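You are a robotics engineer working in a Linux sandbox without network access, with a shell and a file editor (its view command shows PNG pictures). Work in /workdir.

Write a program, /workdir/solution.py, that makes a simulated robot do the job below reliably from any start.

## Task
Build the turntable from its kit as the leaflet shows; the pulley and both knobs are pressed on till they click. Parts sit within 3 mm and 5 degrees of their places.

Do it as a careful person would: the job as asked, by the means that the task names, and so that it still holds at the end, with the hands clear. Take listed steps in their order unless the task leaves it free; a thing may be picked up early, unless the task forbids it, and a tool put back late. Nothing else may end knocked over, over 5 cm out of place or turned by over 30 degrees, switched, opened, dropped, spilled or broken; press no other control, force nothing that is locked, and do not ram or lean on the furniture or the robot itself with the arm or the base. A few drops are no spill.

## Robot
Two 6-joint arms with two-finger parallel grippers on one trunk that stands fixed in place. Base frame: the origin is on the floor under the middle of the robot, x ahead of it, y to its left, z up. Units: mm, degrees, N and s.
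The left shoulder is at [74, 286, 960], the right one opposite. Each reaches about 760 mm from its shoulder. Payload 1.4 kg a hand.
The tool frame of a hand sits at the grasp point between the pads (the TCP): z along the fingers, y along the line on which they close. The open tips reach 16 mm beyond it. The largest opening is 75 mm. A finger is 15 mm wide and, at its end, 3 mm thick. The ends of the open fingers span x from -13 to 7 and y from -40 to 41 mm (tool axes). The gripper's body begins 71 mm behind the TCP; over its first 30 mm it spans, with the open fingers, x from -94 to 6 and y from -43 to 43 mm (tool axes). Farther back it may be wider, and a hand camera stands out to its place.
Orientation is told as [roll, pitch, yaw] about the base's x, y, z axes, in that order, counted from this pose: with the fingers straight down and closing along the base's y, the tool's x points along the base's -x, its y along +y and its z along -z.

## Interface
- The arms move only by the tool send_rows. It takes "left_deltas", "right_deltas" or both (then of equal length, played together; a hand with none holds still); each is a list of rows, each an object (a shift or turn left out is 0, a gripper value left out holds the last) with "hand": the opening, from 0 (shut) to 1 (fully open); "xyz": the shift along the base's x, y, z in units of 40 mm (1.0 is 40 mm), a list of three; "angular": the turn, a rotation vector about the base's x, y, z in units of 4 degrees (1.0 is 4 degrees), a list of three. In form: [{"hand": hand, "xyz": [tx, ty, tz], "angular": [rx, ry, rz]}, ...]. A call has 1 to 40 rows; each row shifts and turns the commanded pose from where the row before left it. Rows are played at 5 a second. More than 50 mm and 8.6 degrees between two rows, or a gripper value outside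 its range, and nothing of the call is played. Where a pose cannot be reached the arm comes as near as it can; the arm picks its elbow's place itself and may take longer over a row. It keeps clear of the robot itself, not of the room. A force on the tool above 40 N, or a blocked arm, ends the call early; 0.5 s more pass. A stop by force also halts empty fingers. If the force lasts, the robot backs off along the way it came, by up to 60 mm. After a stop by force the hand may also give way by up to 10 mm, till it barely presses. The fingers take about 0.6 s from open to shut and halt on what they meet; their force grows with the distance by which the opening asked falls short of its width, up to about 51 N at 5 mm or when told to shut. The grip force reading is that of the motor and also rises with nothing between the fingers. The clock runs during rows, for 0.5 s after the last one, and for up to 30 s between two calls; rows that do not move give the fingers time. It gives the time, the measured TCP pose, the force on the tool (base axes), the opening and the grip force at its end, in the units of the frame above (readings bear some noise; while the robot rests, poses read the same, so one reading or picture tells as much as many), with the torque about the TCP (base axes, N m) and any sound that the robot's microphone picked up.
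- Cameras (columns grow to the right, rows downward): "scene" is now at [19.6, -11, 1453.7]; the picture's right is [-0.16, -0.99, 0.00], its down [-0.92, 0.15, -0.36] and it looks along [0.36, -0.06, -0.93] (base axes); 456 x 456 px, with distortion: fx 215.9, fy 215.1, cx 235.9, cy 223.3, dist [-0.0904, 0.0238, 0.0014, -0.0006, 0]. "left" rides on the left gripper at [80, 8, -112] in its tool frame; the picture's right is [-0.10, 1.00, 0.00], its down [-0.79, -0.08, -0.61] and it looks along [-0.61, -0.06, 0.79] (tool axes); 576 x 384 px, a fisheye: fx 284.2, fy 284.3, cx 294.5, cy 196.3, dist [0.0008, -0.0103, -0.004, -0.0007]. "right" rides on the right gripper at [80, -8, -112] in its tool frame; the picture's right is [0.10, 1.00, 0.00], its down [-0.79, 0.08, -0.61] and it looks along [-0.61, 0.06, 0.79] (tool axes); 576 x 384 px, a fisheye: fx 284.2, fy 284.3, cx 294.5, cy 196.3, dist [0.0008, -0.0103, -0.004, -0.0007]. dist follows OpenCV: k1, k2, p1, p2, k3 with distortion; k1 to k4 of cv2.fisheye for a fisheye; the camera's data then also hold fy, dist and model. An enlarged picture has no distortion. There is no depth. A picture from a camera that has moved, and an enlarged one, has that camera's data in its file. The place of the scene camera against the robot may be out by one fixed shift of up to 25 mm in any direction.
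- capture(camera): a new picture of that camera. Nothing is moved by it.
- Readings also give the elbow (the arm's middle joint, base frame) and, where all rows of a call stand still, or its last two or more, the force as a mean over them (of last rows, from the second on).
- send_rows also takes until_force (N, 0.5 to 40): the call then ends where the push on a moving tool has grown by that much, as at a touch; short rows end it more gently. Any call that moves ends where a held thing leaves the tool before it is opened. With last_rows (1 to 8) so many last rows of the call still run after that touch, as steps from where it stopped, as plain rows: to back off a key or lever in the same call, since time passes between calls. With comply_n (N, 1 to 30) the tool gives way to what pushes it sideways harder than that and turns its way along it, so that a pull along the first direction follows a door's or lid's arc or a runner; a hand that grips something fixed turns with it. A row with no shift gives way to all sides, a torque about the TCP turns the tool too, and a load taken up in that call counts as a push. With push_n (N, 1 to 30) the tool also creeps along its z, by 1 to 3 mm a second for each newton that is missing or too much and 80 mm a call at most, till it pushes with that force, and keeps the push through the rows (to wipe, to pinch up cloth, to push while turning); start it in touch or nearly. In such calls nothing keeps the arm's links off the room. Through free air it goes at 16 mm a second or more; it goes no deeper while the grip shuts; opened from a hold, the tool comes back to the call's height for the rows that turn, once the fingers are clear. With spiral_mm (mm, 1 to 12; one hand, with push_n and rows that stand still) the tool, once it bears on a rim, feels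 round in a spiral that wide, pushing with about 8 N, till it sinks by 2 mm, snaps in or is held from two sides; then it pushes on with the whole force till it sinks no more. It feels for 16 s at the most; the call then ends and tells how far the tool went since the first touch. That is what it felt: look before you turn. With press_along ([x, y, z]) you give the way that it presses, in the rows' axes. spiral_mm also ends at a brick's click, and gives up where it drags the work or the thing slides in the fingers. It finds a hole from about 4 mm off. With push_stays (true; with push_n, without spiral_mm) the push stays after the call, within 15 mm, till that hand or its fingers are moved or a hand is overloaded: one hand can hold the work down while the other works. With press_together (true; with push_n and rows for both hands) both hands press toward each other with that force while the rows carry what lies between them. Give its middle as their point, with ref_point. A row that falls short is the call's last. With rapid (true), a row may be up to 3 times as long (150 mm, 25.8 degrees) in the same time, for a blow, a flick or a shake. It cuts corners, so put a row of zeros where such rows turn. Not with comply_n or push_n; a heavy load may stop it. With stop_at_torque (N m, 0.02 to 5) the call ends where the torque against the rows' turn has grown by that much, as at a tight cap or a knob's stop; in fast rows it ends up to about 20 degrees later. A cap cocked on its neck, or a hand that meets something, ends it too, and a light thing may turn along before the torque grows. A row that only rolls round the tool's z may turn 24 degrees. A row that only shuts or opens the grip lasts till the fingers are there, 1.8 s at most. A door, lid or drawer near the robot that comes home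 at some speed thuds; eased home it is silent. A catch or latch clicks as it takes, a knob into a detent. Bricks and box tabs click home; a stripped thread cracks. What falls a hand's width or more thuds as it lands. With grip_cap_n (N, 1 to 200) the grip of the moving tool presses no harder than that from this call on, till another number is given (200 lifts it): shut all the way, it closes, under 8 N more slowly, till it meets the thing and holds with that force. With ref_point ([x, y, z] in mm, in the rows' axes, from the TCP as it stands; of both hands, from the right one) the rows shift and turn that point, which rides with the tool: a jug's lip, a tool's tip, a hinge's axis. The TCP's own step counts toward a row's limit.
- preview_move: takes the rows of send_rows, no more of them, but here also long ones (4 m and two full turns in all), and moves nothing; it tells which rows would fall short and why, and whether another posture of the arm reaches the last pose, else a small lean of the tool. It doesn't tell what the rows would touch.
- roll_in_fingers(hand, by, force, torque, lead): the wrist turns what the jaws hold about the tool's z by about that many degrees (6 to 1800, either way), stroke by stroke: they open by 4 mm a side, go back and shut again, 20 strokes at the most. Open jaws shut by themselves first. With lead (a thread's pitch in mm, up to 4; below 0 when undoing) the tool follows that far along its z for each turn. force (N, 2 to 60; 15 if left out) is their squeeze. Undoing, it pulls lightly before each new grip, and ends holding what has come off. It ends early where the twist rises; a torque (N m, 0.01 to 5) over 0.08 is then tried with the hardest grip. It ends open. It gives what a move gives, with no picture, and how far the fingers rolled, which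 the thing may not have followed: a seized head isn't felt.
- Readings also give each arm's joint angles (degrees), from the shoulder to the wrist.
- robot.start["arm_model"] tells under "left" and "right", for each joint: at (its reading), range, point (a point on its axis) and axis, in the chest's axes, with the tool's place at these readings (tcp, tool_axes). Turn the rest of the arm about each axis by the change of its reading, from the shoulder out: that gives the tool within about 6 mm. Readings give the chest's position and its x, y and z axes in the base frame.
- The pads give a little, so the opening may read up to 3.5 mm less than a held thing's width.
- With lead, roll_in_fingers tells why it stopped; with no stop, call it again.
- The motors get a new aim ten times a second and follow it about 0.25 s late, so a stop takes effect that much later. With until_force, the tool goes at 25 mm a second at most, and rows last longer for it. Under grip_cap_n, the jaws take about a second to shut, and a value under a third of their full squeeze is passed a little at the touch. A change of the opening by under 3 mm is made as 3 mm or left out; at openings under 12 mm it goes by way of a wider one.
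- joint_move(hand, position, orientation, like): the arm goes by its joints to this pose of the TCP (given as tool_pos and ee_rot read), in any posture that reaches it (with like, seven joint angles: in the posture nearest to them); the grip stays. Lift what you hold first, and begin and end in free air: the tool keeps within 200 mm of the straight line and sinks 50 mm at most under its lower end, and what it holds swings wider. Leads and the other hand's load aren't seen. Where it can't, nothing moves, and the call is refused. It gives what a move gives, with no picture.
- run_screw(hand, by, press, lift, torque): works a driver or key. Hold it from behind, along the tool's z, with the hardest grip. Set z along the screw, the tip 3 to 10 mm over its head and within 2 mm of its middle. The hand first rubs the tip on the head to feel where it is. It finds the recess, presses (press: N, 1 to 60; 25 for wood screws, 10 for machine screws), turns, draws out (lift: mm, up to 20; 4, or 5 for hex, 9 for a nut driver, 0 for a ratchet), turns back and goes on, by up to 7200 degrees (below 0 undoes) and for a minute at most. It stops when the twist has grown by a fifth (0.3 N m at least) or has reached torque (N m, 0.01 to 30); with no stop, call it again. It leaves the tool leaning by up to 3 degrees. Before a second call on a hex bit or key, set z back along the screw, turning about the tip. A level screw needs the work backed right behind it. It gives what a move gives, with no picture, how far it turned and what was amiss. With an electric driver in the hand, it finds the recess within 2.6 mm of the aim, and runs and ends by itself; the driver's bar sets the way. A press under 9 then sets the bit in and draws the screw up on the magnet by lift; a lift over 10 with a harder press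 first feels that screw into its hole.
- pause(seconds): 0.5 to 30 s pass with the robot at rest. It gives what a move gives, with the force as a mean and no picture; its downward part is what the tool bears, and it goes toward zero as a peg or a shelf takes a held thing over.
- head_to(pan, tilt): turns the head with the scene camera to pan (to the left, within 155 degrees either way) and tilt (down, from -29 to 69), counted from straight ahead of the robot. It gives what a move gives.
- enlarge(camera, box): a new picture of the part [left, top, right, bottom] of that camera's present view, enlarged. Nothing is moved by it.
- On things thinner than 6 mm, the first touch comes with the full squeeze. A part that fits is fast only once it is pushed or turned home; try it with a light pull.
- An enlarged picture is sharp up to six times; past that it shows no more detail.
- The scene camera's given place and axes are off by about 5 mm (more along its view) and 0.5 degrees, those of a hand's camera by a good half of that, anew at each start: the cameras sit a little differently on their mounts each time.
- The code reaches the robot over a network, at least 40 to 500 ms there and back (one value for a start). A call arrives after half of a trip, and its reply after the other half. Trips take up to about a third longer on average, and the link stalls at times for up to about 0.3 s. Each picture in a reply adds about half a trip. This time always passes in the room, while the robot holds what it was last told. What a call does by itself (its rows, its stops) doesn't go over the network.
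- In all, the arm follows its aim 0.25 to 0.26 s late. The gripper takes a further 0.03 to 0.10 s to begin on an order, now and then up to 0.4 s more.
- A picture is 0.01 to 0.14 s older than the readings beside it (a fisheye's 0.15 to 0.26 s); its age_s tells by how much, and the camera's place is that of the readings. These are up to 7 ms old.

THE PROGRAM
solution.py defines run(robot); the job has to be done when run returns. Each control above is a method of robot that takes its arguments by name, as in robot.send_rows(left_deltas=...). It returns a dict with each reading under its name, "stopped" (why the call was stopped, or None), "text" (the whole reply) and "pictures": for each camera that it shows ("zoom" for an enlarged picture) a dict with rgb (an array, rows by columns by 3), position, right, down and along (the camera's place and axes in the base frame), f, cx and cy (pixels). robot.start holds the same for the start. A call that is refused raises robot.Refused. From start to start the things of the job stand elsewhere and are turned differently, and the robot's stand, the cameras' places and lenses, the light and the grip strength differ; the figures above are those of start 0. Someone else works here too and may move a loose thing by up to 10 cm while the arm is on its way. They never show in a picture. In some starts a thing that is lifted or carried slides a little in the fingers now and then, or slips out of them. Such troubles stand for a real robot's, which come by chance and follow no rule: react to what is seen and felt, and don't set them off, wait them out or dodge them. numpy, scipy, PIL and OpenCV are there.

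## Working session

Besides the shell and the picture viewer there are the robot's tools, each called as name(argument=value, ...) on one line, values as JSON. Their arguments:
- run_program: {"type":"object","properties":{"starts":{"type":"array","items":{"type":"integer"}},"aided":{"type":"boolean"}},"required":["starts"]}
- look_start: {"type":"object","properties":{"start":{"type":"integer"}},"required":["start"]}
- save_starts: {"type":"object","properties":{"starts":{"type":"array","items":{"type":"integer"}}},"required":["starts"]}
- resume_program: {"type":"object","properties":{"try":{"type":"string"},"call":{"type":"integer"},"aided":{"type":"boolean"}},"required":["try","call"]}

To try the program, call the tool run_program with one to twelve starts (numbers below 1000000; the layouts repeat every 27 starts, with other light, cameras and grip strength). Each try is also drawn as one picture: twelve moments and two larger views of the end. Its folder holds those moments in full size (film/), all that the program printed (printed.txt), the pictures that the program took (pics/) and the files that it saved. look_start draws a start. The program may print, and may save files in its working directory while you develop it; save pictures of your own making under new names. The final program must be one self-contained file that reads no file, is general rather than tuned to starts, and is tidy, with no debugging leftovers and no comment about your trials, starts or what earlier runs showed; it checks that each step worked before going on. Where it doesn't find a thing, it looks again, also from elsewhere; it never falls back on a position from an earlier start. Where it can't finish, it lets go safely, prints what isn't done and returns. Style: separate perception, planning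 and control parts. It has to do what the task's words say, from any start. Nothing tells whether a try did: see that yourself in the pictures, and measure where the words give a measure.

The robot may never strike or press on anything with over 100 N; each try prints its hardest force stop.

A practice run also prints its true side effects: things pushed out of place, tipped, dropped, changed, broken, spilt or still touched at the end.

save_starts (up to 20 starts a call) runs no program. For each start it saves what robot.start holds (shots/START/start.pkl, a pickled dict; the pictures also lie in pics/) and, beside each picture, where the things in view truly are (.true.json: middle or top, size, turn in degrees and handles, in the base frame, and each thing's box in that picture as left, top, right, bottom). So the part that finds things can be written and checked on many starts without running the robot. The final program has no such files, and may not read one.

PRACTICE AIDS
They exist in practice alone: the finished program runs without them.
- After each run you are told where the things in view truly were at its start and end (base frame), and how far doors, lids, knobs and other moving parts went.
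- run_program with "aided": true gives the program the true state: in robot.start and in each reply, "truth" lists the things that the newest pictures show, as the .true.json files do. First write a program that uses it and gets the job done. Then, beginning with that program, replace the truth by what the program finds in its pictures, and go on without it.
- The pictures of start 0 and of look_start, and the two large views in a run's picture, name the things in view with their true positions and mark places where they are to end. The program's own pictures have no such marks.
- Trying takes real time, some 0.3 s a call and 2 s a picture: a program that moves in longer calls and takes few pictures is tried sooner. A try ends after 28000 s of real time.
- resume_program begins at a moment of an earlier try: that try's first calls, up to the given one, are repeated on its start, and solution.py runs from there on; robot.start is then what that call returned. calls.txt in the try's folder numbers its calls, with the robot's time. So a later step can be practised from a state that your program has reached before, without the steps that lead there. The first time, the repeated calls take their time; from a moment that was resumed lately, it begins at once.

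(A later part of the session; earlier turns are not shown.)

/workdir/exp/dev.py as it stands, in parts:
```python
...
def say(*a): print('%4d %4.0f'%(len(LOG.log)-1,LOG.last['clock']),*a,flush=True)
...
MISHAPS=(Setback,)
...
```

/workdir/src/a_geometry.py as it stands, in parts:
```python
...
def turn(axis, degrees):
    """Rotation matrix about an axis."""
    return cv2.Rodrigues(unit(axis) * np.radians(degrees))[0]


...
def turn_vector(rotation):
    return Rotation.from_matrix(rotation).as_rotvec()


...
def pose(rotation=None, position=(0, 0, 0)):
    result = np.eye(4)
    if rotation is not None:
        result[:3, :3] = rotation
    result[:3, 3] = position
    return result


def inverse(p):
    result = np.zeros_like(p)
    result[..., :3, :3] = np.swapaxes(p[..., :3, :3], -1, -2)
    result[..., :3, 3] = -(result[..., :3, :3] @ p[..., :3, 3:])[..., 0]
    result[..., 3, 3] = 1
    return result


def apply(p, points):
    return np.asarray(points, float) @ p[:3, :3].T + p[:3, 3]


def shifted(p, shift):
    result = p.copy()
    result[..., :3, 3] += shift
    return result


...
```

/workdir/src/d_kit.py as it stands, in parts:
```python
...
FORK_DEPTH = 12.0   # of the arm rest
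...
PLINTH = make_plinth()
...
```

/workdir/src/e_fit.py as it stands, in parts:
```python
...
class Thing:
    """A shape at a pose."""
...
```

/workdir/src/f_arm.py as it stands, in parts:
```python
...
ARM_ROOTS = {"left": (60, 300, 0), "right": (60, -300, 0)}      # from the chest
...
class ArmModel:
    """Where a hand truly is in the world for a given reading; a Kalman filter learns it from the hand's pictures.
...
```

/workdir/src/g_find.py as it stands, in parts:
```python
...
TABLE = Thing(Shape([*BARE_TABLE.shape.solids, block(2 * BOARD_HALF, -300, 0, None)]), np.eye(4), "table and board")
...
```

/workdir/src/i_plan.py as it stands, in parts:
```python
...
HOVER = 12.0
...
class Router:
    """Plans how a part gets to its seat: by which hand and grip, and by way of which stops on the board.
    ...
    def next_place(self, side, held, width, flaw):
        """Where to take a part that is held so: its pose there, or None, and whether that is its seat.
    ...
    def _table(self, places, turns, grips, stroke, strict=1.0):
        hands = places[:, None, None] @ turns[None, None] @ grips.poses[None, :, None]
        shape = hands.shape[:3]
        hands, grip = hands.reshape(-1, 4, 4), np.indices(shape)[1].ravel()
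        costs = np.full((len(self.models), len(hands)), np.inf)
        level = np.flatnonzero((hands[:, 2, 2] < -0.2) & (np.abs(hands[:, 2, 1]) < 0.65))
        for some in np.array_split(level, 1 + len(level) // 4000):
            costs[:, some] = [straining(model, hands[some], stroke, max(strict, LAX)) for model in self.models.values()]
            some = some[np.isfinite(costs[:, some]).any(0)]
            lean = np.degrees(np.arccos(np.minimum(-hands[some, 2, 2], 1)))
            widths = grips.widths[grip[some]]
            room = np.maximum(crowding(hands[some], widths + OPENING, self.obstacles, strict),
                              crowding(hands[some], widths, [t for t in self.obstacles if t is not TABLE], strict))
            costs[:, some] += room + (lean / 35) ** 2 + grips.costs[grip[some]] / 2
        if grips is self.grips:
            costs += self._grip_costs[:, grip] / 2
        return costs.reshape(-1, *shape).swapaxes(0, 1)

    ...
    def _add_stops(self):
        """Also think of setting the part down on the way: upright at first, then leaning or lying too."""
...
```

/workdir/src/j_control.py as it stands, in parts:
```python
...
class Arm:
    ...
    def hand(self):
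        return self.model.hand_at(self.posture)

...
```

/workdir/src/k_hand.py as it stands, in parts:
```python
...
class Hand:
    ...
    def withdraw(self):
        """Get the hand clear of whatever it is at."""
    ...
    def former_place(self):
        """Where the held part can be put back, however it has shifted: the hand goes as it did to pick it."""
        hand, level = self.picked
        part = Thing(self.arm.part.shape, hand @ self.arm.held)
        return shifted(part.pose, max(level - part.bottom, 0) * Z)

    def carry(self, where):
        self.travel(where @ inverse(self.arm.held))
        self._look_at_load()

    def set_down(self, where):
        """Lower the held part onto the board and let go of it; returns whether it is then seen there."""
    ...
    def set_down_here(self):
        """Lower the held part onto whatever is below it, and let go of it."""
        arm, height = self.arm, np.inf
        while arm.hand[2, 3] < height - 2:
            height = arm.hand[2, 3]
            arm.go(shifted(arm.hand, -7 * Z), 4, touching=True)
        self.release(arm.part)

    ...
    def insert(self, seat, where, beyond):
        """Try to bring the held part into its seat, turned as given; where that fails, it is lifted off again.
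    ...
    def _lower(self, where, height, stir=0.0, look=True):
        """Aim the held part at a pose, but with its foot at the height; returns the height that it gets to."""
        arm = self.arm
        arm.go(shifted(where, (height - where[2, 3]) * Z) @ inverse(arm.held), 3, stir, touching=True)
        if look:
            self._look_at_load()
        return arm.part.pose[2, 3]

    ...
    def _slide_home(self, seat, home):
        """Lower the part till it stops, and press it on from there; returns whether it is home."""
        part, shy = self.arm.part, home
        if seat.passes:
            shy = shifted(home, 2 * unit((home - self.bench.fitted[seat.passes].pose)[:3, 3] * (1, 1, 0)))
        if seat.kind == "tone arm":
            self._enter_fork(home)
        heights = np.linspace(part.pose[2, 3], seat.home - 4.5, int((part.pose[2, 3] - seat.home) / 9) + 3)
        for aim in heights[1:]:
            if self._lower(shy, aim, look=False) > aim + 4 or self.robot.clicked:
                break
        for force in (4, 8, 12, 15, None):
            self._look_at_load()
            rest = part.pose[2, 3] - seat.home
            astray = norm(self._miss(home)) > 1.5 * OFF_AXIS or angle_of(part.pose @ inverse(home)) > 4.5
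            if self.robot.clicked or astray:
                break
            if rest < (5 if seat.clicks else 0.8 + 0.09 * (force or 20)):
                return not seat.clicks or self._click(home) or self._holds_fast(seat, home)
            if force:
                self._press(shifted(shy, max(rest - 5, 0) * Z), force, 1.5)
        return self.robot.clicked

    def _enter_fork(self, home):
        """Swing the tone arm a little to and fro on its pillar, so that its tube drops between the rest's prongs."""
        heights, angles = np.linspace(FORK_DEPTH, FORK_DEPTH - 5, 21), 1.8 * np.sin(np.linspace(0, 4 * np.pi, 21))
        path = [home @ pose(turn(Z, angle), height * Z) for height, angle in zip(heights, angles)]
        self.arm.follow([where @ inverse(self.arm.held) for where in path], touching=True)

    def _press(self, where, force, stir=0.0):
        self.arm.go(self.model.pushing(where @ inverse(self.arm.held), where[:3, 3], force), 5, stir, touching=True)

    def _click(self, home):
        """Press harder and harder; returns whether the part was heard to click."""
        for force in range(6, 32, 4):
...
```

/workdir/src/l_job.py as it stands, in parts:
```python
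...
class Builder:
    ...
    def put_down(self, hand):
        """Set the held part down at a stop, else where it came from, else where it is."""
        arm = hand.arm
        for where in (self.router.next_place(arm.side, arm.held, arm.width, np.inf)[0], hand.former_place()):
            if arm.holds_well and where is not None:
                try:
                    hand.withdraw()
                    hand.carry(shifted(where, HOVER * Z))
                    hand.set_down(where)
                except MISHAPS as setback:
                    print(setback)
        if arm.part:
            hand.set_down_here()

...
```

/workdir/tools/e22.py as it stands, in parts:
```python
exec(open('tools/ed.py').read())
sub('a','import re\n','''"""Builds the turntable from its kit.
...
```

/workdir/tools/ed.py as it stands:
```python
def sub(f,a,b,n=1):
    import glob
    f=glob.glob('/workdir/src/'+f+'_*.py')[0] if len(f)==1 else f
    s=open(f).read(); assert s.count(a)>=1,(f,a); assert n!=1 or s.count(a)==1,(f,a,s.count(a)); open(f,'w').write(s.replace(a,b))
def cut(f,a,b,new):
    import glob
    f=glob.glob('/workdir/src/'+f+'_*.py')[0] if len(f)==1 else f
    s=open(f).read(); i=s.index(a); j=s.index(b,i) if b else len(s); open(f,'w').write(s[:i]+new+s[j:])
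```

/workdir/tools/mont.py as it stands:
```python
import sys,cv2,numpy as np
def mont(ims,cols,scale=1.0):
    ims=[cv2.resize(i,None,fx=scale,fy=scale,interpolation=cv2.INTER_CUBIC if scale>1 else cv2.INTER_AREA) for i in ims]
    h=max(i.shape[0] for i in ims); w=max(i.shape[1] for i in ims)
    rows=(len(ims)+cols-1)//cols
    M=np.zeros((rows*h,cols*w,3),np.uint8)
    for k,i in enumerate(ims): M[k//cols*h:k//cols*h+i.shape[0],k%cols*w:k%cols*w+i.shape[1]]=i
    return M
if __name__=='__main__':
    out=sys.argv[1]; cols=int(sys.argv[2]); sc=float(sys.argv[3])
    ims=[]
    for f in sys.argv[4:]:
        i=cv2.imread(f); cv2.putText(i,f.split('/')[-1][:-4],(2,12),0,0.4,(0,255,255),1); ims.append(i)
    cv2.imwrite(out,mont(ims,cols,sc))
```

```bash
cd /workdir && cat src/d_kit.py && cat exp/fork.py && cat tools/dev.sh tools/final.sh && grep -n "_enter_fork" -B3 -A8 exp/dev.py
```

```text
# ============================================================================
# The kit. The world frame lies in the middle of the kit board's top, with x
# away from the robot. A part's frame lies at its foot, with z along its axis.
# ============================================================================

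BOARD_HALF = np.array([190.0, 440.0])
TABLE_Z = -9.0
DECK_SIZE = (300, 230)
DECK_Z = 40.0       # the top of the plinth
SOCKET_Z = 22.0     # the floor of its holes

CENTRE_HOLE, MOTOR_HOLE, PILLAR_HOLE, REST_HOLE = (-35, -12), (-110, 85), (108, 62), (108, -20)
TONE_SHAFT, VOLUME_SHAFT, IDLER_POST = (-128, -92), (72, -92), (-107, 60)
PILLAR_HOLDER, REST_HOLDER, SPINDLE_HOLDER = (15, -200), (15, -270), (-130, -270)
TAIL_PIN = (0, 31)
FORK_DEPTH = 12.0   # of the arm rest


def pin(width, low, high, chamfer, tip, at=(0, 0)):
    return [rod(width, low, high - chamfer, "steel", at=at, rims=BOTTOM),
            rod(width, high - chamfer, high, "steel", top=tip, at=at, rims=TOP)]


def peg(width, high, material):
    return [rod(width - 3, 0, 1.5, material, top=width, rims=BOTTOM), rod(width, 1.5, high, material)]


def sleeve(width, high, socket, material):
    return rod(width, 0, high, material, holes=[bore(socket, 0, high - 1, rims=BOTTOM)])


def make_board():
    x, y = BOARD_HALF - 6
    corners = [(-x, -y, 0), (x, -y, 0), (x, y, 0), (-x, y, 0)]
    grid = [((-x, k, 0), (x, k, 0)) for k in range(-400, 401, 50)]
    grid += [((k, -y, 0), (k, y, 0)) for k in range(-150, 151, 50)]
    return Shape([block(2 * BOARD_HALF, TABLE_Z, -1, "pine", rims=TOP)],
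                 [(corners[k - 1], corners[k]) for k in range(4)], grid)


def make_plinth():
    holes = [bore(width, SOCKET_Z, DECK_Z, at, TOP)
             for width, at in ((23, CENTRE_HOLE), (33, MOTOR_HOLE), (17, PILLAR_HOLE))]
    holes.append(block((17, 11.2), SOCKET_Z, DECK_Z, None, REST_HOLE, rims=TOP))
    solids = [block(DECK_SIZE, 10, DECK_Z, "wood", holes=holes, rims=TOP)]
    for at in (TONE_SHAFT, VOLUME_SHAFT):
        solids += [rod(14, DECK_Z, 41.7, "steel", at=at), *pin(5.9, 41.7, 52, 2.1, 3.6, at)]
    return Shape(solids + [rod(11.9, DECK_Z, 58, "brass", at=IDLER_POST), *pin(6, 58, 76.2, 3, 3, IDLER_POST)])


BOARD = make_board()
PLINTH = make_plinth()
HOLDERS = Shape([
    block((36, 36), 0, 18, "pine", PILLAR_HOLDER, [bore(17.8, 0, 18, PILLAR_HOLDER, TOP)]),
    block((30, 36), 0, 18, "pine", REST_HOLDER, [block((11.8, 17.8), 0, 18, None, REST_HOLDER, rims=TOP)]),
    block((36, 36), 0, 24, "pine", SPINDLE_HOLDER, [bore(9.6, 0, 24, SPINDLE_HOLDER, TOP)])])

SHAPES = {
    "bearing": Shape([*peg(22, 18, "brass"), rod(32, 18, 30, "brass", holes=[bore(8.5, 18, 30, rims=TOP)])]),
    "motor": Shape([*peg(32, 30, "blue"), rod(28.7, 30, 33.6, "steel"), *pin(5, 33.6, 46, 1.5, 3.2)]),
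    "spindle": Shape([rod(7.9, 0, 21.2, "steel"), rod(27.9, 21.2, 25, "steel"), *pin(6.9, 25, 68, 3.4, 3.5)]),
    "pulley": Shape([sleeve(16, 13.8, 5.7, "brass"), rod(15.4, 13.8, 17, "brass", rims=TOP)]),
    "knob": Shape([sleeve(24, 11.8, 6.7, "cream"), rod(24, 11.8, 16, "cream", rims=NEITHER, fillet=1.5)]),
    "idler": Shape([rod(32, 0, 11, "green", holes=[bore(6.8, 0, 11)])]),
    "platter": Shape([rod(170, 0, 14, "steel", holes=[bore(151.4, 0, 14)]),
                      rod(30, 0, 14, "steel", holes=[bore(7.8, 0, 14)]),
                      *[block((66, 12), 0, 13.4, "steel", (44, 0), frame=pose(turn(Z, 90 * k))) for k in range(4)]]),
    "mat": Shape([rod(164, 0, 3, "cork", holes=[bore(8, 0, 3, rims=BOTTOM)]),
                  rod(38, 3, 15, "red", holes=[bore(8, 3, 15, rims=TOP)])]),
    "rest": Shape([block((16, 10), 0, 18, "black"), block((22, 14), 18, 56, "black"),
                   *[block((5, 14), 56, 68, "black", (x, 0), rims=TOP) for x in (-8.5, 8.5)]]),
    "pillar": Shape([*peg(16, 18, "steel"), rod(28, 18, 52, "steel"), *pin(8, 52, 74, 3, 4.1)]),
    "tone arm": Shape([rod(24, 0, 18, "black", holes=[bore(8.7, 0, 18)]),
                       rod(9, -130, -11.5, "steel", frame=pose(turn(X, -90), (0, 0, 8.8))),
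                       block((16, 30), 0, 6.5, "black", (0, 26)), *pin(6, 6.5, 24.3, 3, 3, TAIL_PIN),
                       block((17.5, 38), 10.5, 14.5, "black", (0, -149)),
                       block((13.5, 22), 0, 10.5, "red", (0, -153)),
                       block((15.5, 5), 12.5, 14.5, "black", (16.5, -154))]),
    "weight": Shape([rod(48, 0, 8, "black", holes=[bore(8, 0, 8, rims=BOTTOM)]),
                     rod(29.8, 8, 26.2, "black", rims=BOTTOM, fillet=2.4)]),
    "ring": Shape([rod(26, 0, 14, "grey", holes=[bore(6.8, 0, 14)])]),
}

SYMMETRY = {"platter": 90, "rest": 180, "tone arm": 360}        # the other parts are round
TWO_SIDED = ("idler", "ring", "platter")
LOOK_ALIKE = ("bearing", "motor", "pulley", "knob", "idler", "weight", "ring")
LYING_TILT = {"bearing": 73, "spindle": 104, "weight": 117}     # the other parts lie level

# A seat: where on its host a part goes, the heights of the part's foot when it is home and when it first
# touches, whether it clicks, and a neighbour that it only just gets past.
Seat = namedtuple("Seat", "label kind host at home entry clicks passes", defaults=[False, None])
BUILD_ORDER = [
    Seat("bearing", "bearing", "plinth", CENTRE_HOLE, 22, 40),
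    Seat("motor", "motor", "plinth", MOTOR_HOLE, 22, 40),
    Seat("spindle", "spindle", "bearing", (0, 0), 30.8, 52),
    Seat("pulley", "pulley", "motor", (0, 0), 55.8, 68, True),
    Seat("tone knob", "knob", "plinth", TONE_SHAFT, 41.7, 52, True),
    Seat("volume knob", "knob", "plinth", VOLUME_SHAFT, 41.7, 52, True),
    Seat("idler", "idler", "plinth", IDLER_POST, 58, 76),
    Seat("platter", "platter", "spindle", (0, 0), 56, 99, passes="idler"),
    Seat("mat", "mat", "spindle", (0, 0), 70, 99),
    Seat("rest", "rest", "plinth", REST_HOLE, 22, 40),
    Seat("pillar", "pillar", "plinth", PILLAR_HOLE, 22, 40),
    Seat("tone arm", "tone arm", "pillar", (0, 0), 74, 96),
    Seat("weight", "weight", "spindle", (0, 0), 85, 99),
    Seat("ring", "ring", "tone arm", TAIL_PIN, 80.5, 98.3),
]

LEAFLET_LEAN = pose(turn(Y, 25))
LEAFLET = Shape([block((4, 424), 0, 300, "paper", (2, 0), frame=LEAFLET_LEAN)])

# Brightness, red less green, and green less blue, in logarithms against the board's green.
COLOURS = {
    "black": ((-2.4, -0.5), (0.02, 0.18), (-0.32, -0.1)),
    "blue": ((-2.0, 0.2), (-0.6, -0.03), (-0.8, -0.32)),
    "brass": ((-1.6, 0.9), (0.08, 0.8), (0.42, 1.2)),
    "cork": ((-0.5, 0.7), (0.18, 0.42), (0.08, 0.33)),
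    "cream": ((0.05, 1.2), (0.03, 0.17), (-0.26, -0.02)),
    "green": ((-1.8, 0.6), (-0.7, -0.22), (0.05, 0.45)),
    "grey": ((-1.8, 1.0), (0.02, 0.14), (-0.32, -0.12)),
    "red": ((-2.0, 0.6), (0.5, 1.8), (-0.35, 0.1)),
    "steel": ((-1.0, 1.2), (0.0, 0.14), (-0.33, -0.12)),
    "wood": ((-0.6, 0.5), (0.2, 0.45), (-0.14, 0.1)),
    "gleaming brass": ((0.45, 1.4), (0.03, 0.25), (-0.05, 0.6)),
}
MIRRORING = ("steel", "grey", "brass")
# test only: four parts, and the tone arm is aimed askew
_fit3=Builder.fit; _ins=Hand.insert
Builder.fit=lambda s,seat: _fit3(s,seat) if seat.kind in('rest','pillar','tone arm','ring') else True
def _ins_(s,seat,where,beyond):
    if seat.kind=='tone arm':
        b=1.2*(-1)**int(s.robot.start['pictures']['scene']['rgb'].sum()); say('BIAS',b); where=where@pose(turn(Z,b))
    return _ins(s,seat,where,beyond)
Hand.insert=_ins_
cd /workdir; cat src/[a-z]_*.py exp/dev.py > solution.py; python3 -c "import solution"
cd /workdir; cat src/[a-z]_*.py | grep -v '# DEV$' > solution.py; python3 -c "import solution"; python3 tools/unused.py
59-wrap_method(Pathfinder,'across',_lack); wrap_method(Hand,'travel')
60-wrap_method(Hand,'_line_up',lambda s,r,F,t,w: say('  lined',(s.arm.part.pose-w)[:3,3],np.degrees(turn_vector((s.arm.part.pose@inverse(w))[:3,:3])),len([f for f in F if f['what']=='locate'])))
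61-wrap_method(Hand,'_lower',lambda s,r,F,t,w,h,*a: say('  lower to %.1f at'%(h-w[2,3]),(s.arm.part.pose-w)[:3,3],np.degrees(turn_vector((s.arm.part.pose@inverse(w))[:3,:3])),'F',s.arm.force,'CLICK' if s.robot.clicked else ''))
62:wrap_method(Hand,'_enter_fork',lambda s,r,F,t,w: say('  fork at',(s.arm.part.pose-w)[:3,3],np.degrees(turn_vector((s.arm.part.pose@inverse(w))[:3,:3])),'F',s.arm.force))
63-wrap_method(Hand,'_press',lambda s,r,F,t,w,f,*a: say('  press',f,'F',s.arm.force,'over',(s.arm.read-s.arm.aim)[:3,3],'at',(s.arm.part.pose-w)[:3,3],'CLICK' if s.robot.clicked else ''))
64-wrap_method(Hand,'check_fit',lambda s,r,F,t,p,w,*a: say('  check',p.name,r,sc([f for f in F if f['what']!='locate']),(p.pose-w)[:3,3],'%.1f'%angle_of(p.pose@inverse(w))))
65-wrap_method(HandCamera,'search',lambda s,r,F,t,spot,*a: say('  SEARCH',spot,'%.0fs'%t,'; '.join('%s %s t%.0f %.2f'%(p.name,p.middle.round().astype(int),angle_between(p.pose[:3,2],Z),p.merit) for p in s.bench.loose if norm(p.seen_from-s.wide.eye)<1),'MISSING',s.bench.missing()))
66-_mi=mistaken
67-def mistaken(v,p,o):
68-    STACK.append('mistaken'); r=_mi(v,p,o); STACK.pop(); S=mistaken.scores
69-    if S: say('  kinds','MISTAKEN' if r else '',p.name,'%.2f'%S[p.name],'%s %.2f'%max([i for i in S.items() if i[0]!=p.name],key=lambda i:i[1]))
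70-    return r
```

```bash
cd /workdir && for s in 104 119 126 83 85 121; do echo "== $s"; grep -n -E "BIAS|fork at|tone arm:|check tone|press .* at" runs/027_start$s/printed.txt | sed -n 1,14p | cut -c1-150; done; cat tools/t_fork.py
```

```text
== 104
54:  72  129   press 4 F [2.4 1.1 5. ] over [6.8 2.1 7.3] at [ 1.4 -0.1  1. ] 
108: 134  216 BIAS 1.2
122: 149  232 BIAS 1.2
153: 182  270 BIAS 1.2
167: 197  285 BIAS 1.2
198: 230  322 BIAS 1.2
210: 244  340   fork at [ 3.  -0.3 12.3] [ 0.4 -1.1 -0.6] F [-1.8 -1.1  1.7]
214: 248  346   press 4 F [1.1 1.3 3.8] over [5.1 3.1 7.2] at [-0.2 -1.7 -2.4] 
217: 251  352   press 8 F [-1.6 -0.4  5. ] over [13.  10.  20.2] at [1.7 0.4 0.6] 
222:tone arm: the tone arm doesn't go home
== 119
114: 143  194 BIAS -1.2
128: 160  212   fork at [-1.4 -1.1  7.4] [-0.1  0.3 -0.5] F [-1.  -0.4 -1.1]
133: 165  218   press 4 F [1.3 0.7 6.3] over [ 1.2 -0.1  3.1] at [ 0.3 -0.5  0.8] 
137: 172  224   check tone arm True #178 0.76/649 [ 0.3  0.6 -0.4] 1.0
138:tone arm: fitted
== 126
118: 150  280   press 4 F [ 2.4 -2.2  7.6] over [2.2 1.2 9.2] at [0.6 0.4 1.2] 
146: 185  336 BIAS 1.2
157: 196  357   fork at [-0.7  0.3  6.6] [ 0.3  0.3 -0.4] F [ 1.3 -0.1  0.2]
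163: 205  368   check tone arm True #274 0.79/762 [-0.1 -0.   0. ] 0.9
164:tone arm: fitted
== 83
138: 172  251 BIAS -1.2
146: 180  264   fork at [-2.3  0.2  9.4] [ 0.1  0.2 -0.1] F [0.1 0.3 2.1]
151: 185  271   press 4 F [ 1.9 -0.3  4.9] over [3.9 1.4 5.3] at [0.3 0.6 1.4] 
158: 192  278 BIAS -1.2
168: 203  293   fork at [-0.2  0.5  8.8] [-0.2  0.  -0.2] F [0.8 0.6 2.5]
177: 212  303 BIAS -1.2
190: 226  320   fork at [ 0.1 -0.3  9.8] [-0.1 -0.3 -0.2] F [1.5 2.  3.7]
195: 231  328   press 4 F [-0.2 -1.1  2.4] over [6.4 0.9 6.2] at [ 1.4 -0.1  0.9] 
202: 238  335 BIAS -1.2
210: 246  347   fork at [ 1.  -0.8  9. ] [-0.5 -0.4 -0.4] F [0.5 0.9 3. ]
215: 251  355   press 4 F [0.7 1.2 3.7] over [5.3 1.5 7. ] at [0.1 0.3 0.6] 
222: 258  362 BIAS -1.2
247:tone arm: the tone arm doesn't go home
== 85
167: 218  288 BIAS -1.2
== 121
111:tone arm: the tone arm slipped out of the fingers
131: 170  246 BIAS -1.2
139: 178  258   fork at [-2.6 -0.4  8.2] [ 0.   0.1 -0.1] F [-2.6 -1.1 -0.3]
143: 182  263   press 4 F [2.5 0.9 6.1] over [2.5 2.3 4.3] at [0.1 1.7 0.9] 
150: 189  270 BIAS -1.2
160: 200  282   fork at [ 0.3 -0.4  6.8] [ 0.  -0.1 -0.4] F [ 4.2  1.3 -0.6]
166: 209  291   check tone arm True #203 0.67/693 [ 1.6 -0.4 -1. ] 0.7
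167:tone arm: fitted
import sys,re; sys.path.insert(0,'/workdir/tools')
from lib import *
R=[]
for d in sorted(d for p in sys.argv[1:] for d in glob.glob(f'/workdir/runs/{p}_*') if os.path.isdir(d)):
    r=Run(d.split('/')[-1]); L=open(d+'/printed.txt').read().split('\n')
    for i,l in enumerate(L):
        m=re.search(r'held #(\d+) ([\d.,]+)',l)
        if not m or r.fits[int(m[1])]['things'][0][0]!='tone arm' or 'lower to 1' not in L[i+1] or not('lower to' in L[i+2] or 'fork' in L[i+2]): continue
        n=int(m[1])+int(np.argmax([float(x) for x in m[2].split(',')])); f,V,T,O=r.fit(n); t=T[0].moved(f['motion']); rest=[o for o in O if o.name=='rest'][0]
        lag=[]
        for x in L[i+2:i+6]:
            k=re.search(r'lower to (\S+) at \[ *(\S+) +(\S+) +(\S+?) *\].*F \[ *\S+ +\S+ +(\S+?) *\]',x)
            if k and -2<float(k[1])<5: lag.append((float(k[4])-float(k[1]),float(k[5])))
        if not lag: continue
        ft=Fit(V[:1],[rest],spread(0.8,0,0.8),[o for o in O if o is not rest]+[t],step=3,slack=1.5); p=apply(t.pose,(0,-82,8.8)); pl=[o for o in O if o.name=='plinth'][0]
        off=lambda q:((p-q.pose[:3,3])@pl.pose[:3,0])
        R.append((off(rest.moved(ft.motion)),off(rest),ft.score,ft.count,*lag[-1],d.split('/')[-1],yaw_of(pl.pose)))
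for r in sorted(R): print('%5.1f %5.1f (%.2f/%3d) lag %4.1f F %4.1f %-12s %4.0f'%r,'BLOCK' if r[5]>2.2 else '     ',end='\n' if sorted(R).index(r)%2 else ' || ')
```

```bash
cd /workdir && sed -n 138,247p runs/027_start83/printed.txt | grep -E "BIAS|fork at|lower to|press|lined|tone arm:" | cut -c1-130 | head -50
```

```text
 172  251 BIAS -1.2
 176  254   lined [-0.   0.2  2.9] [-0.  -0.2 -0.1] 2
 179  258   lower to 16.5 at [-0.4  0.9 17.8] [ 0.1  0.1 -0.2] F [-0.5 -0.6 -0.7] 
 180  264   fork at [-2.3  0.2  9.4] [ 0.1  0.2 -0.1] F [0.1 0.3 2.1]
 181  265   lower to 4.7 at [-1.7  0.7  7.7] [0.1 0.  0.1] F [1.1 0.6 3.3] 
 182  267   lower to 0.1 at [0.  1.  4.9] [ 0.2 -0.3  0.2] F [1.  0.9 4.3] 
 185  271   press 4 F [ 1.9 -0.3  4.9] over [3.9 1.4 5.3] at [0.3 0.6 1.4] 
 192  278 BIAS -1.2
 199  283   lined [-0.4 -0.   0.1] [-0.2  0.  -0. ] 4
 202  286   lower to 16.5 at [-0.4  0.2 17. ] [-0.3  0.1 -0.1] F [-0.7 -1.1  0.1] 
 203  293   fork at [-0.2  0.5  8.8] [-0.2  0.  -0.2] F [0.8 0.6 2.5]
 204  294   lower to 2.1 at [1.3 1.  5.4] [-0.1 -0.3 -0.1] F [-0.8 -0.4  3.7] 
 205  296   lower to -4.5 at [2.7 0.1 2.1] [-0.3 -0.8 -0.2] F [-0.6 -0.9  6.5] 
 212  303 BIAS -1.2
 219  308   lined [-0.6 -0.1 -1.8] [-0.3  0.2  0.3] 4
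 222  311   lower to 16.5 at [ 0.3  1.2 18.6] [-0.2 -0.2 -0.1] F [-1.1  1.2 -0.7] 
 225  314   lower to 13.1 at [-0.4  0.7 11.6] [-0.3 -0.1 -0.2] F [ 0.8  0.7 -0.4] 
 226  320   fork at [ 0.1 -0.3  9.8] [-0.1 -0.3 -0.2] F [1.5 2.  3.7]
 227  321   lower to 5.0 at [ 0.2 -0.   8.8] [-0.  -0.6 -0.2] F [0.9 1.8 2.9] 
 228  323   lower to 0.3 at [1.8 0.8 6. ] [ 0.1 -0.7 -0. ] F [-0.2 -0.9  4.2] 
 231  328   press 4 F [-0.2 -1.1  2.4] over [6.4 0.9 6.2] at [ 1.4 -0.1  0.9] 
 238  335 BIAS -1.2
 242  338   lined [ 0.1 -0.6  0.6] [ 0.2  0.1 -0.3] 2
 245  341   lower to 16.5 at [ 0.4  0.1 16. ] [-0.2 -0.1 -0.3] F [ 0.5 -0.1 -0.9] 
 246  347   fork at [ 1.  -0.8  9. ] [-0.5 -0.4 -0.4] F [0.5 0.9 3. ]
 247  348   lower to 4.5 at [ 1.6 -0.4  8.2] [-0.5 -0.5 -0.3] F [-1.9 -1.3  3.3] 
 248  350   lower to 0.0 at [ 1.2 -0.4  4.4] [-0.4 -0.8 -0.1] F [-0.7 -0.8  3.4] 
 251  355   press 4 F [0.7 1.2 3.7] over [5.3 1.5 7. ] at [0.1 0.3 0.6] 
 258  362 BIAS -1.2
 262  365   lined [ 0.3 -0.5  0.1] [-0. -0. -0.] 2
 265  368   lower to 16.5 at [ 2.8  0.3 22.2] [ 0.1 -1.1 -0.5] F [-0.8 -1.3  1.9] 
 268  370   lower to 16.5 at [ 3.6  0.6 22.1] [ 0.5 -1.7 -0.8] F [0.8 0.4 2.2] 
 271  372   lower to 16.5 at [ 3.7  0.9 22.1] [ 0.5 -1.7 -0.8] F [1.1 0.3 2. ] 
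 274  376   lower to 16.5 at [ 2.9  1.3 22.3] [ 0.4 -1.6 -0.4] F [ 0.9 -0.2  2.8] 
 277  380   lower to 16.5 at [ 3.3  1.  22.1] [ 0.3 -1.7 -0.2] F [-0.2 -0.3  1.3] 
 280  384   lower to 16.5 at [ 2.8  0.8 22.4] [ 0.5 -1.9 -0.3] F [2.  0.6 1.5] 
tone arm: the tone arm doesn't go home
```

```bash
cd /workdir && sed -n 138,160p runs/027_start83/printed.txt | cut -c1-170; cat tools/show.py | head -40
```

```text
 172  251 BIAS -1.2
 173  251   seat #173 0.76/397 [  42.4 -108.2   74. ] [ 0.4 -0.1]
 175  254     loc #174 0.56,0.56/991 [  38.6 -106.6  121.3] d [ 0.2 -0.3  0.4] 0.1 F [ 0.7  0.3 -0.3] gap 21.4
 176  254     held #176 0.69,0.69/497 [ 5.   0.1 19.7] ax[-25.3   0.1] at [  42.4 -108.   101.4] t0.2
 176  254   lined [-0.   0.2  2.9] [-0.  -0.2 -0.1] 2
 178  258     loc #178 0.58,0.58/1102 [  38.5 -106.   111.7] d [ 0.1 -0.1 -0. ] 0.1 F [-0.5 -0.6 -0.7] gap 21.4
 179  258     held #180 0.71,0.71/495 [ 5.1  0.1 19.6] ax[-25.5   0.1] at [  42.  -107.3   91.8] t0.1
 179  258   lower to 16.5 at [-0.4  0.9 17.8] [ 0.1  0.1 -0.2] F [-0.5 -0.6 -0.7] 
 180  264   fork at [-2.3  0.2  9.4] [ 0.1  0.2 -0.1] F [0.1 0.3 2.1]
 181  265   lower to 4.7 at [-1.7  0.7  7.7] [0.1 0.  0.1] F [1.1 0.6 3.3] 
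 182  267   lower to 0.1 at [0.  1.  4.9] [ 0.2 -0.3  0.2] F [1.  0.9 4.3] 
 183  267     loc #182 0.56,0.57/1116 [  38.2 -106.    99.2] d [-0.6 -0.1  0.4] 0.3 F [1.  0.9 4.3] gap 21.4
 184  267     held #184 0.73,0.74,0.74/496 [ 5.8  0.  19.2] ax[-28.7   0.3] at [  41.2 -107.    79.4] t2.9
 185  271   press 4 F [ 1.9 -0.3  4.9] over [3.9 1.4 5.3] at [0.3 0.6 1.4] 
 186  271     loc #187 0.53,0.53/1085 [  39.5 -106.8   95.4] d [ 0.7 -0.7  0.1] 0.2 F [ 1.9 -0.3  4.9] gap 21.4
 187  271     held #189 0.73,0.73,0.73,0.73/502 [ 6.5 -0.  18.7] ax[-34.2   0.7] at [  42.6 -107.9   76. ] t5.1
 189  276   RETRY tone arm
 189  276   next [  42.  -108.1   74. ] t0.0 lean 34 True 0.0s
 191  278     loc #193 0.56,0.56/996 [  37.3 -106.3  125.9] d [ 0.3 -0.1 -0.9] 0.4 F [ 1.6  0.7 -0.2] gap 21.4
 192  278     held #195 0.71,0.70,0.70,0.70/505 [ 6.6 -0.  18.7] ax[-34.    0.7] at [  41.9 -107.9  106.7] t0.3
 192  278 BIAS -1.2
 193  278   seat #199 0.74/372 [  41.8 -107.8   74. ] [-0.2  0.3]
 195  281     loc #200 0.56,0.56/961 [  37.3 -106.4  120.9] d [ 0.3 -0.1  0.2] 0.1 F [ 0.5 -0.2 -0.5] gap 21.4
import sys; sys.path.insert(0,'/workdir/tools')
from lib import *
ims=[]; S=int(sys.argv[1])
for a in sys.argv[2:]:
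    if '_' in a: r=Run(a); continue
    im=r.im(int(a[1:])) if a[0]=='c' else r.draw(int(a[1:]),0) if a[0]=='w' else r.draw(int(a))
    if a[0]=='c': cv2.putText(im,a,(4,22),0,.8,(255,255,0),2)
    k=S/max(im.shape[:2]); im=cv2.resize(im,None,fx=k,fy=k,interpolation=cv2.INTER_AREA); o=np.zeros((S,S,3),np.uint8); o[:im.shape[0],:im.shape[1]]=im[:S,:S]; ims.append(o)
save('a',mont(ims,min(len(ims),1700//S)))
```

```bash
cd /workdir && python3 - <<'EOF'
exec(open('tools/ed.py').read())
sub('i','return costs.reshape(-1, *shape).swapaxes(0, 1)','return costs.reshape(len(self.models), *shape).swapaxes(0, 1)')
sub('d','FORK_DEPTH = 12.0   # of the arm rest\n','FORK_DEPTH = 12.0               # of the arm rest\nTUBE_IN_FORK = (0, -82, 0)      # the place on the tone arm that comes to lie there\n')
cut('k','    def _enter_fork(self, home):','    def _press(','''    def _enter_fork(self, home):
        """Feel for the turn of the tone arm at which its tube goes between the rest's prongs; returns that pose."""
        for angle in (0, 1.3, -1.3, 2.6, -2.6):
            turned = home @ pose(turn(Z, angle))
            self._lower(turned, home[2, 3] + FORK_DEPTH + 2, look=False)
            self._lower(turned, home[2, 3] + FORK_DEPTH - 8)
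            if apply(inverse(home) @ self.arm.part.pose, TUBE_IN_FORK)[2] < FORK_DEPTH - 3.8:
                return turned
        return home

''')
sub('k','            self._enter_fork(home)\n','            shy = self._enter_fork(home)\n')
cut('l','        for where in (self.router.next_place(arm.side, arm.held, arm.width, np.inf)[0], hand.former_place()):','        if arm.part:\n            hand.set_down_here()','''        for choose in (lambda: self.router.next_place(arm.side, arm.held, arm.width, np.inf)[0], hand.former_place):
            try:
                where = choose() if arm.holds_well else None
                if where is not None:
                    hand.withdraw()
                    hand.carry(shifted(where, HOVER * Z))
                    hand.set_down(where)
            except MISHAPS as setback:
                print(setback)
''')
s=open('exp/dev.py').read()
s=s.replace("say('  fork at',(s.arm.part.pose-w)[:3,3],","say('  fork yaw %.1f tube %.1f at'%(np.degrees(turn_vector((r@inverse(w))[:3,:3]))[2],apply(inverse(w)@s.arm.part.pose,TUBE_IN_FORK)[2]),(s.arm.part.pose-w)[:3,3],")
open('exp/dev.py','w').write(s)
EOF
grep -n "def _enter_fork" -B2 -A14 src/k_hand.py; grep -n "def put_down" -A18 src/l_job.py; grep -n "^def apply" -A4 src/a_geometry.py; grep -n "Traceback" -A22 runs/027_start85/printed.txt | cut -c1-140 | tail -14; sed -n 1,60p tools/lib.py | cut -c1-200
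```

```text
240-        return self.robot.clicked
241-
242:    def _enter_fork(self, home):
243-        """Feel for the turn of the tone arm at which its tube goes between the rest's prongs; returns that pose."""
244-        for angle in (0, 1.3, -1.3, 2.6, -2.6):
245-            turned = home @ pose(turn(Z, angle))
246-            self._lower(turned, home[2, 3] + FORK_DEPTH + 2, look=False)
247-            self._lower(turned, home[2, 3] + FORK_DEPTH - 8)
248-            if apply(inverse(home) @ self.arm.part.pose, TUBE_IN_FORK)[2] < FORK_DEPTH - 3.8:
249-                return turned
250-        return home
251-
252-    def _press(self, where, force, stir=0.0):
253-        self.arm.go(self.model.pushing(where @ inverse(self.arm.held), where[:3, 3], force), 5, stir, touching=True)
254-
255-    def _click(self, home):
256-        """Press harder and harder; returns whether the part was heard to click."""
74:    def put_down(self, hand):
75-        """Set the held part down at a stop, else where it came from, else where it is."""
76-        arm = hand.arm
77-        for choose in (lambda: self.router.next_place(arm.side, arm.held, arm.width, np.inf)[0], hand.former_place):
78-            try:
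79-                where = choose() if arm.holds_well else None
80-                if where is not None:
81-                    hand.withdraw()
82-                    hand.carry(shifted(where, HOVER * Z))
83-                    hand.set_down(where)
84-            except MISHAPS as setback:
85-                print(setback)
86-        if arm.part:
87-            hand.set_down_here()
88-
89-    def take_stock(self):
90-        """Look over the whole table; where needed, also tie the arms to what is seen."""
91-        self.clear_hands()
92-        if not any(self.scene.survey(pan) for pan in (0, 12, -12)):
87:def apply(p, points):
88-    return np.asarray(points, float) @ p[:3, :3].T + p[:3, 3]
89-
90-
91-def shifted(p, shift):
182-           ~~~~~~~~^^^^^^
183-  File "solution.py", line 2711, in <lambda>
184-    Builder.fit=lambda s,seat: _fit3(s,seat) if seat.kind in('rest','pillar','tone arm','ring') else True
185-                               ~~~~~^^^^^^^^
186-  File "solution.py", line 2473, in fit
187-    if self.deliver(seat, *self.take(seat)):
188-       ~~~~~~~~~~~~^^^^^^^^^^^^^^^^^^^^^^^^
189-  File "solution.py", line 2587, in deliver
190-    where, at_seat = self.router.next_place(arm.side, held, arm.width, leg.flaw)
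191-                     ~~~~~~~~~~~~~~~~~~~~~~^^^^^^^^^^^^^^^^^^^^^^^^^^^^^^^^^^^^^
192-  File "solution.py", line 2648, in f
193-    try: r=inner(self,*a,**k)
194-           ~~~~~^^^^^^^^^^^^^
195-  File "solution.py", line 1802, in next_place
import glob,os,json,pickle,sys,time
for _f in sorted(glob.glob('/workdir/src/[a-y]_*.py')):
    exec(compile(open(_f).read(),_f,'exec'))
from mont import mont
np.set_printoptions(precision=2,suppress=True,linewidth=170)
def loadpic(f):
    p=json.load(open(f[:-4]+'.json')); p['rgb']=cv2.imread(f)[...,::-1]; return p
def loadview(f): return View(loadpic(f))
def save(name,rgb): cv2.imwrite('/workdir/v/'+name+'.png',np.ascontiguousarray(rgb[...,::-1]) if rgb.ndim==3 else rgb)
def truth(s):
    T={}
    for c in ['scene','left','right']:
        for t in json.load(open(f'/workdir/shots/{s%27}/pics/000_{c}.true.json'))['things']:
            T[(t['name'],tuple(t['centre']))]=t
    return list(T.values())
def draw(view,things,others=(),scale=1,step=3,crop=None,img=None):
    o=Outline(view,things,others,step); sup=o.support()
    im=view.rgb if img is None else img; off=np.zeros(2)
    if crop is not None:
        c=np.rint(view.project(things[0].middle) if np.isscalar(crop) else crop[:2]).astype(int); h=crop if np.isscalar(crop) else crop[2]
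        im=cv2.getRectSubPix(im,(2*h+1,2*h+1),(float(c[0]),float(c[1]))); off=c-h
    im=cv2.resize(im,None,fx=scale,fy=scale,interpolation=cv2.INTER_CUBIC)
    for p,s in zip(o.pixels,sup):
        q=(p-off+0.5)*scale-0.5
        cv2.circle(im,(int(q[0]*16),int(q[1]*16)),10,(0,255,255) if s>0.4 else (255,0,255),-1,cv2.LINE_AA,4)
    return im
def find_board_dev(v,s):
    B=np.array([t for t in truth(s) if 'board' in t['name']][0]['centre'],float); B[2]=759
    v.pose=shifted(v.told,-B)
    P=[t for t in truth(s) if 'plinth' in t['name']][0]
    pl=Thing(PLINTH,pose(turn(Z,P['yaw']),[P['centre'][0]-B[0],P['centre'][1]-B[1],0]),'plinth')
    base=[Thing(BOARD,np.eye(4)),Thing(HOLDERS,np.eye(4))]
    f=locate_camera([v],base,spread(12,0.5),np.zeros(3),[pl],step=10,tries=4000)
    f=locate_camera([v],base,spread(2,0.3),np.zeros(3),[pl],step=6)
    return B,pl,base,f
def rd(r,h): return pose(Rotation.from_euler('xyz',r[h+'_ee_rot'],degrees=True).as_matrix()@FINGERS_DOWN,r[h+'_tool_pos'])
def plot(E,labels=(),size=(1700,250),lim=None):
    E=np.array(E,float).reshape(len(E),-1); W,H=size; im=np.full((H,W,3),255,np.uint8); lo,hi=(E.min(),E.max()) if lim is None else lim
    fy=lambda y:H-8-(y-lo)/(hi-lo+1e-9)*(H-16); xs=np.linspace(30,W-5,len(E)); st=10**np.floor(np.log10((hi-lo)/1.5+1e-9))
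    for y in np.arange(np.ceil(lo/st)*st,hi+1e-9,st): cv2.line(im,(0,int(fy(y))),(W,int(fy(y))),(210,210,210)); cv2.putText(im,'%g'%round(y,4),(0,int(fy(y))),0,.35,(0,0,0))
    for k in range(E.shape[1]): cv2.polylines(im,[np.c_[xs,fy(E[:,k])].astype(np.int32)],False,[(220,0,0),(0,160,0),(0,0,255),(0,0,0),(200,0,200),(0,170,170)][k%6],1,cv2.LINE_AA)
    for i,t in labels: cv2.putText(im,str(t),(int(xs[i]),10),0,.35,(0,0,0)); cv2.line(im,(int(xs[i]),0),(int(xs[i]),H),(230,230,230))
    return im
def short(n): return 'tone arm' if n=='tone arm' else 'idler' if 'idler' in n else n.split()[-1]
def mosaic(d): return stitch([loadview(f) for f in sorted(glob.glob(f'/workdir/runs/{d}/pics/*zoom.png'))[:10]])
class Run:
    def __init__(s,d):
        s.d=d=glob.glob(f'/workdir/runs/{d}')[-1]; calls=[l.split() for l in open(d+'/calls.txt') if l.strip()]
        s.pic=dict(zip([int(c[0]) for c in calls if c[3] in('capture','enlarge')],sorted([f for f in glob.glob(d+'/pics/*.png') if '/000_' not in f],key=lambda f:int(os.path.basename(f).split('_')[0])
        if os.path.exists(d+'/log.pkl'): s.log,s.fits=pickle.load(open(d+'/log.pkl','rb'))
    def im(s,c): return cv2.imread(s.pic[c])[...,::-1].copy()
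    def things(s,L): return [Thing({'board':BOARD,'holders':HOLDERS,'plinth':PLINTH,'leaflet':LEAFLET,**SHAPES}[n],p,n) for n,p in L]
    def fit(s,n):
        f=s.fits[n]; V=[]
        for (c,_),p in f['views']:
            v=loadview(s.pic[c]); v.pose=p; v.covered=lambda seen,pts,f=f: fingers_hide(f['gap'],f['mount'][:3,3],apply(f['mount']@inverse(seen.pose),pts)); V.append(v)
        return f,V,s.things(f['things']),s.things(f['others'])
    def draw(s,n,k=-1,before=False):
        f,V,T,O=s.fit(n); im=draw(V[k],T if before else [t.moved(f['motion']) for t in T],O,step=6); cv2.putText(im,'%s #%d %s %.2f'%(s.d.split('/')[-1],n,f['what'],f['score']),(4,18),0,.6,(255,255,0)
```

```bash
cd /workdir && cat > /tmp/t_empty.py <<'EOF'
import sys; sys.path.insert(0,'/workdir/tools')
from lib import *
models={}
for side in ARM_ROOTS:
    m=ArmModel([0,0,959.9],side); m.base=pose(None,(-400,0,-759)); models[side]=m
pl=Thing(PLINTH,pose(turn(Z,-90),(0,0,0)),'plinth')
Router._free=lambda s,places: np.zeros(len(places),bool)
for kind in ('tone arm','knob','platter'):
    t=time.time()
    r=Router(kind,pl.pose@pose(None,(108,62,74)),30,models,[TABLE,pl])
    r._add_stops(); r._add_stops()
    g=r.grips.poses[len(r.grips.poses)//7]
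    print(kind,[len(s[0]) for s in r.stops][:4],r.next_place('right',inverse(g),24,np.inf),r.next_place('right',inverse(g),24,0)[1],'%.1f'%(time.time()-t))
EOF
OMP_NUM_THREADS=1 python3 /tmp/t_empty.py 2>&1 | tail
```

```text
tone arm [0, 0, 0, 0] (None, False) False 0.2
knob [0, 0, 0, 0] (None, False) True 0.3
platter [0, 0, 0] (None, False) True 0.2
```

```bash
cd /workdir && cp -r src bak/src_028 && cat src/[a-z]_*.py exp/dev.py exp/fork.py > solution.py && python3 -c "import solution"
```

```text
(no output)
```

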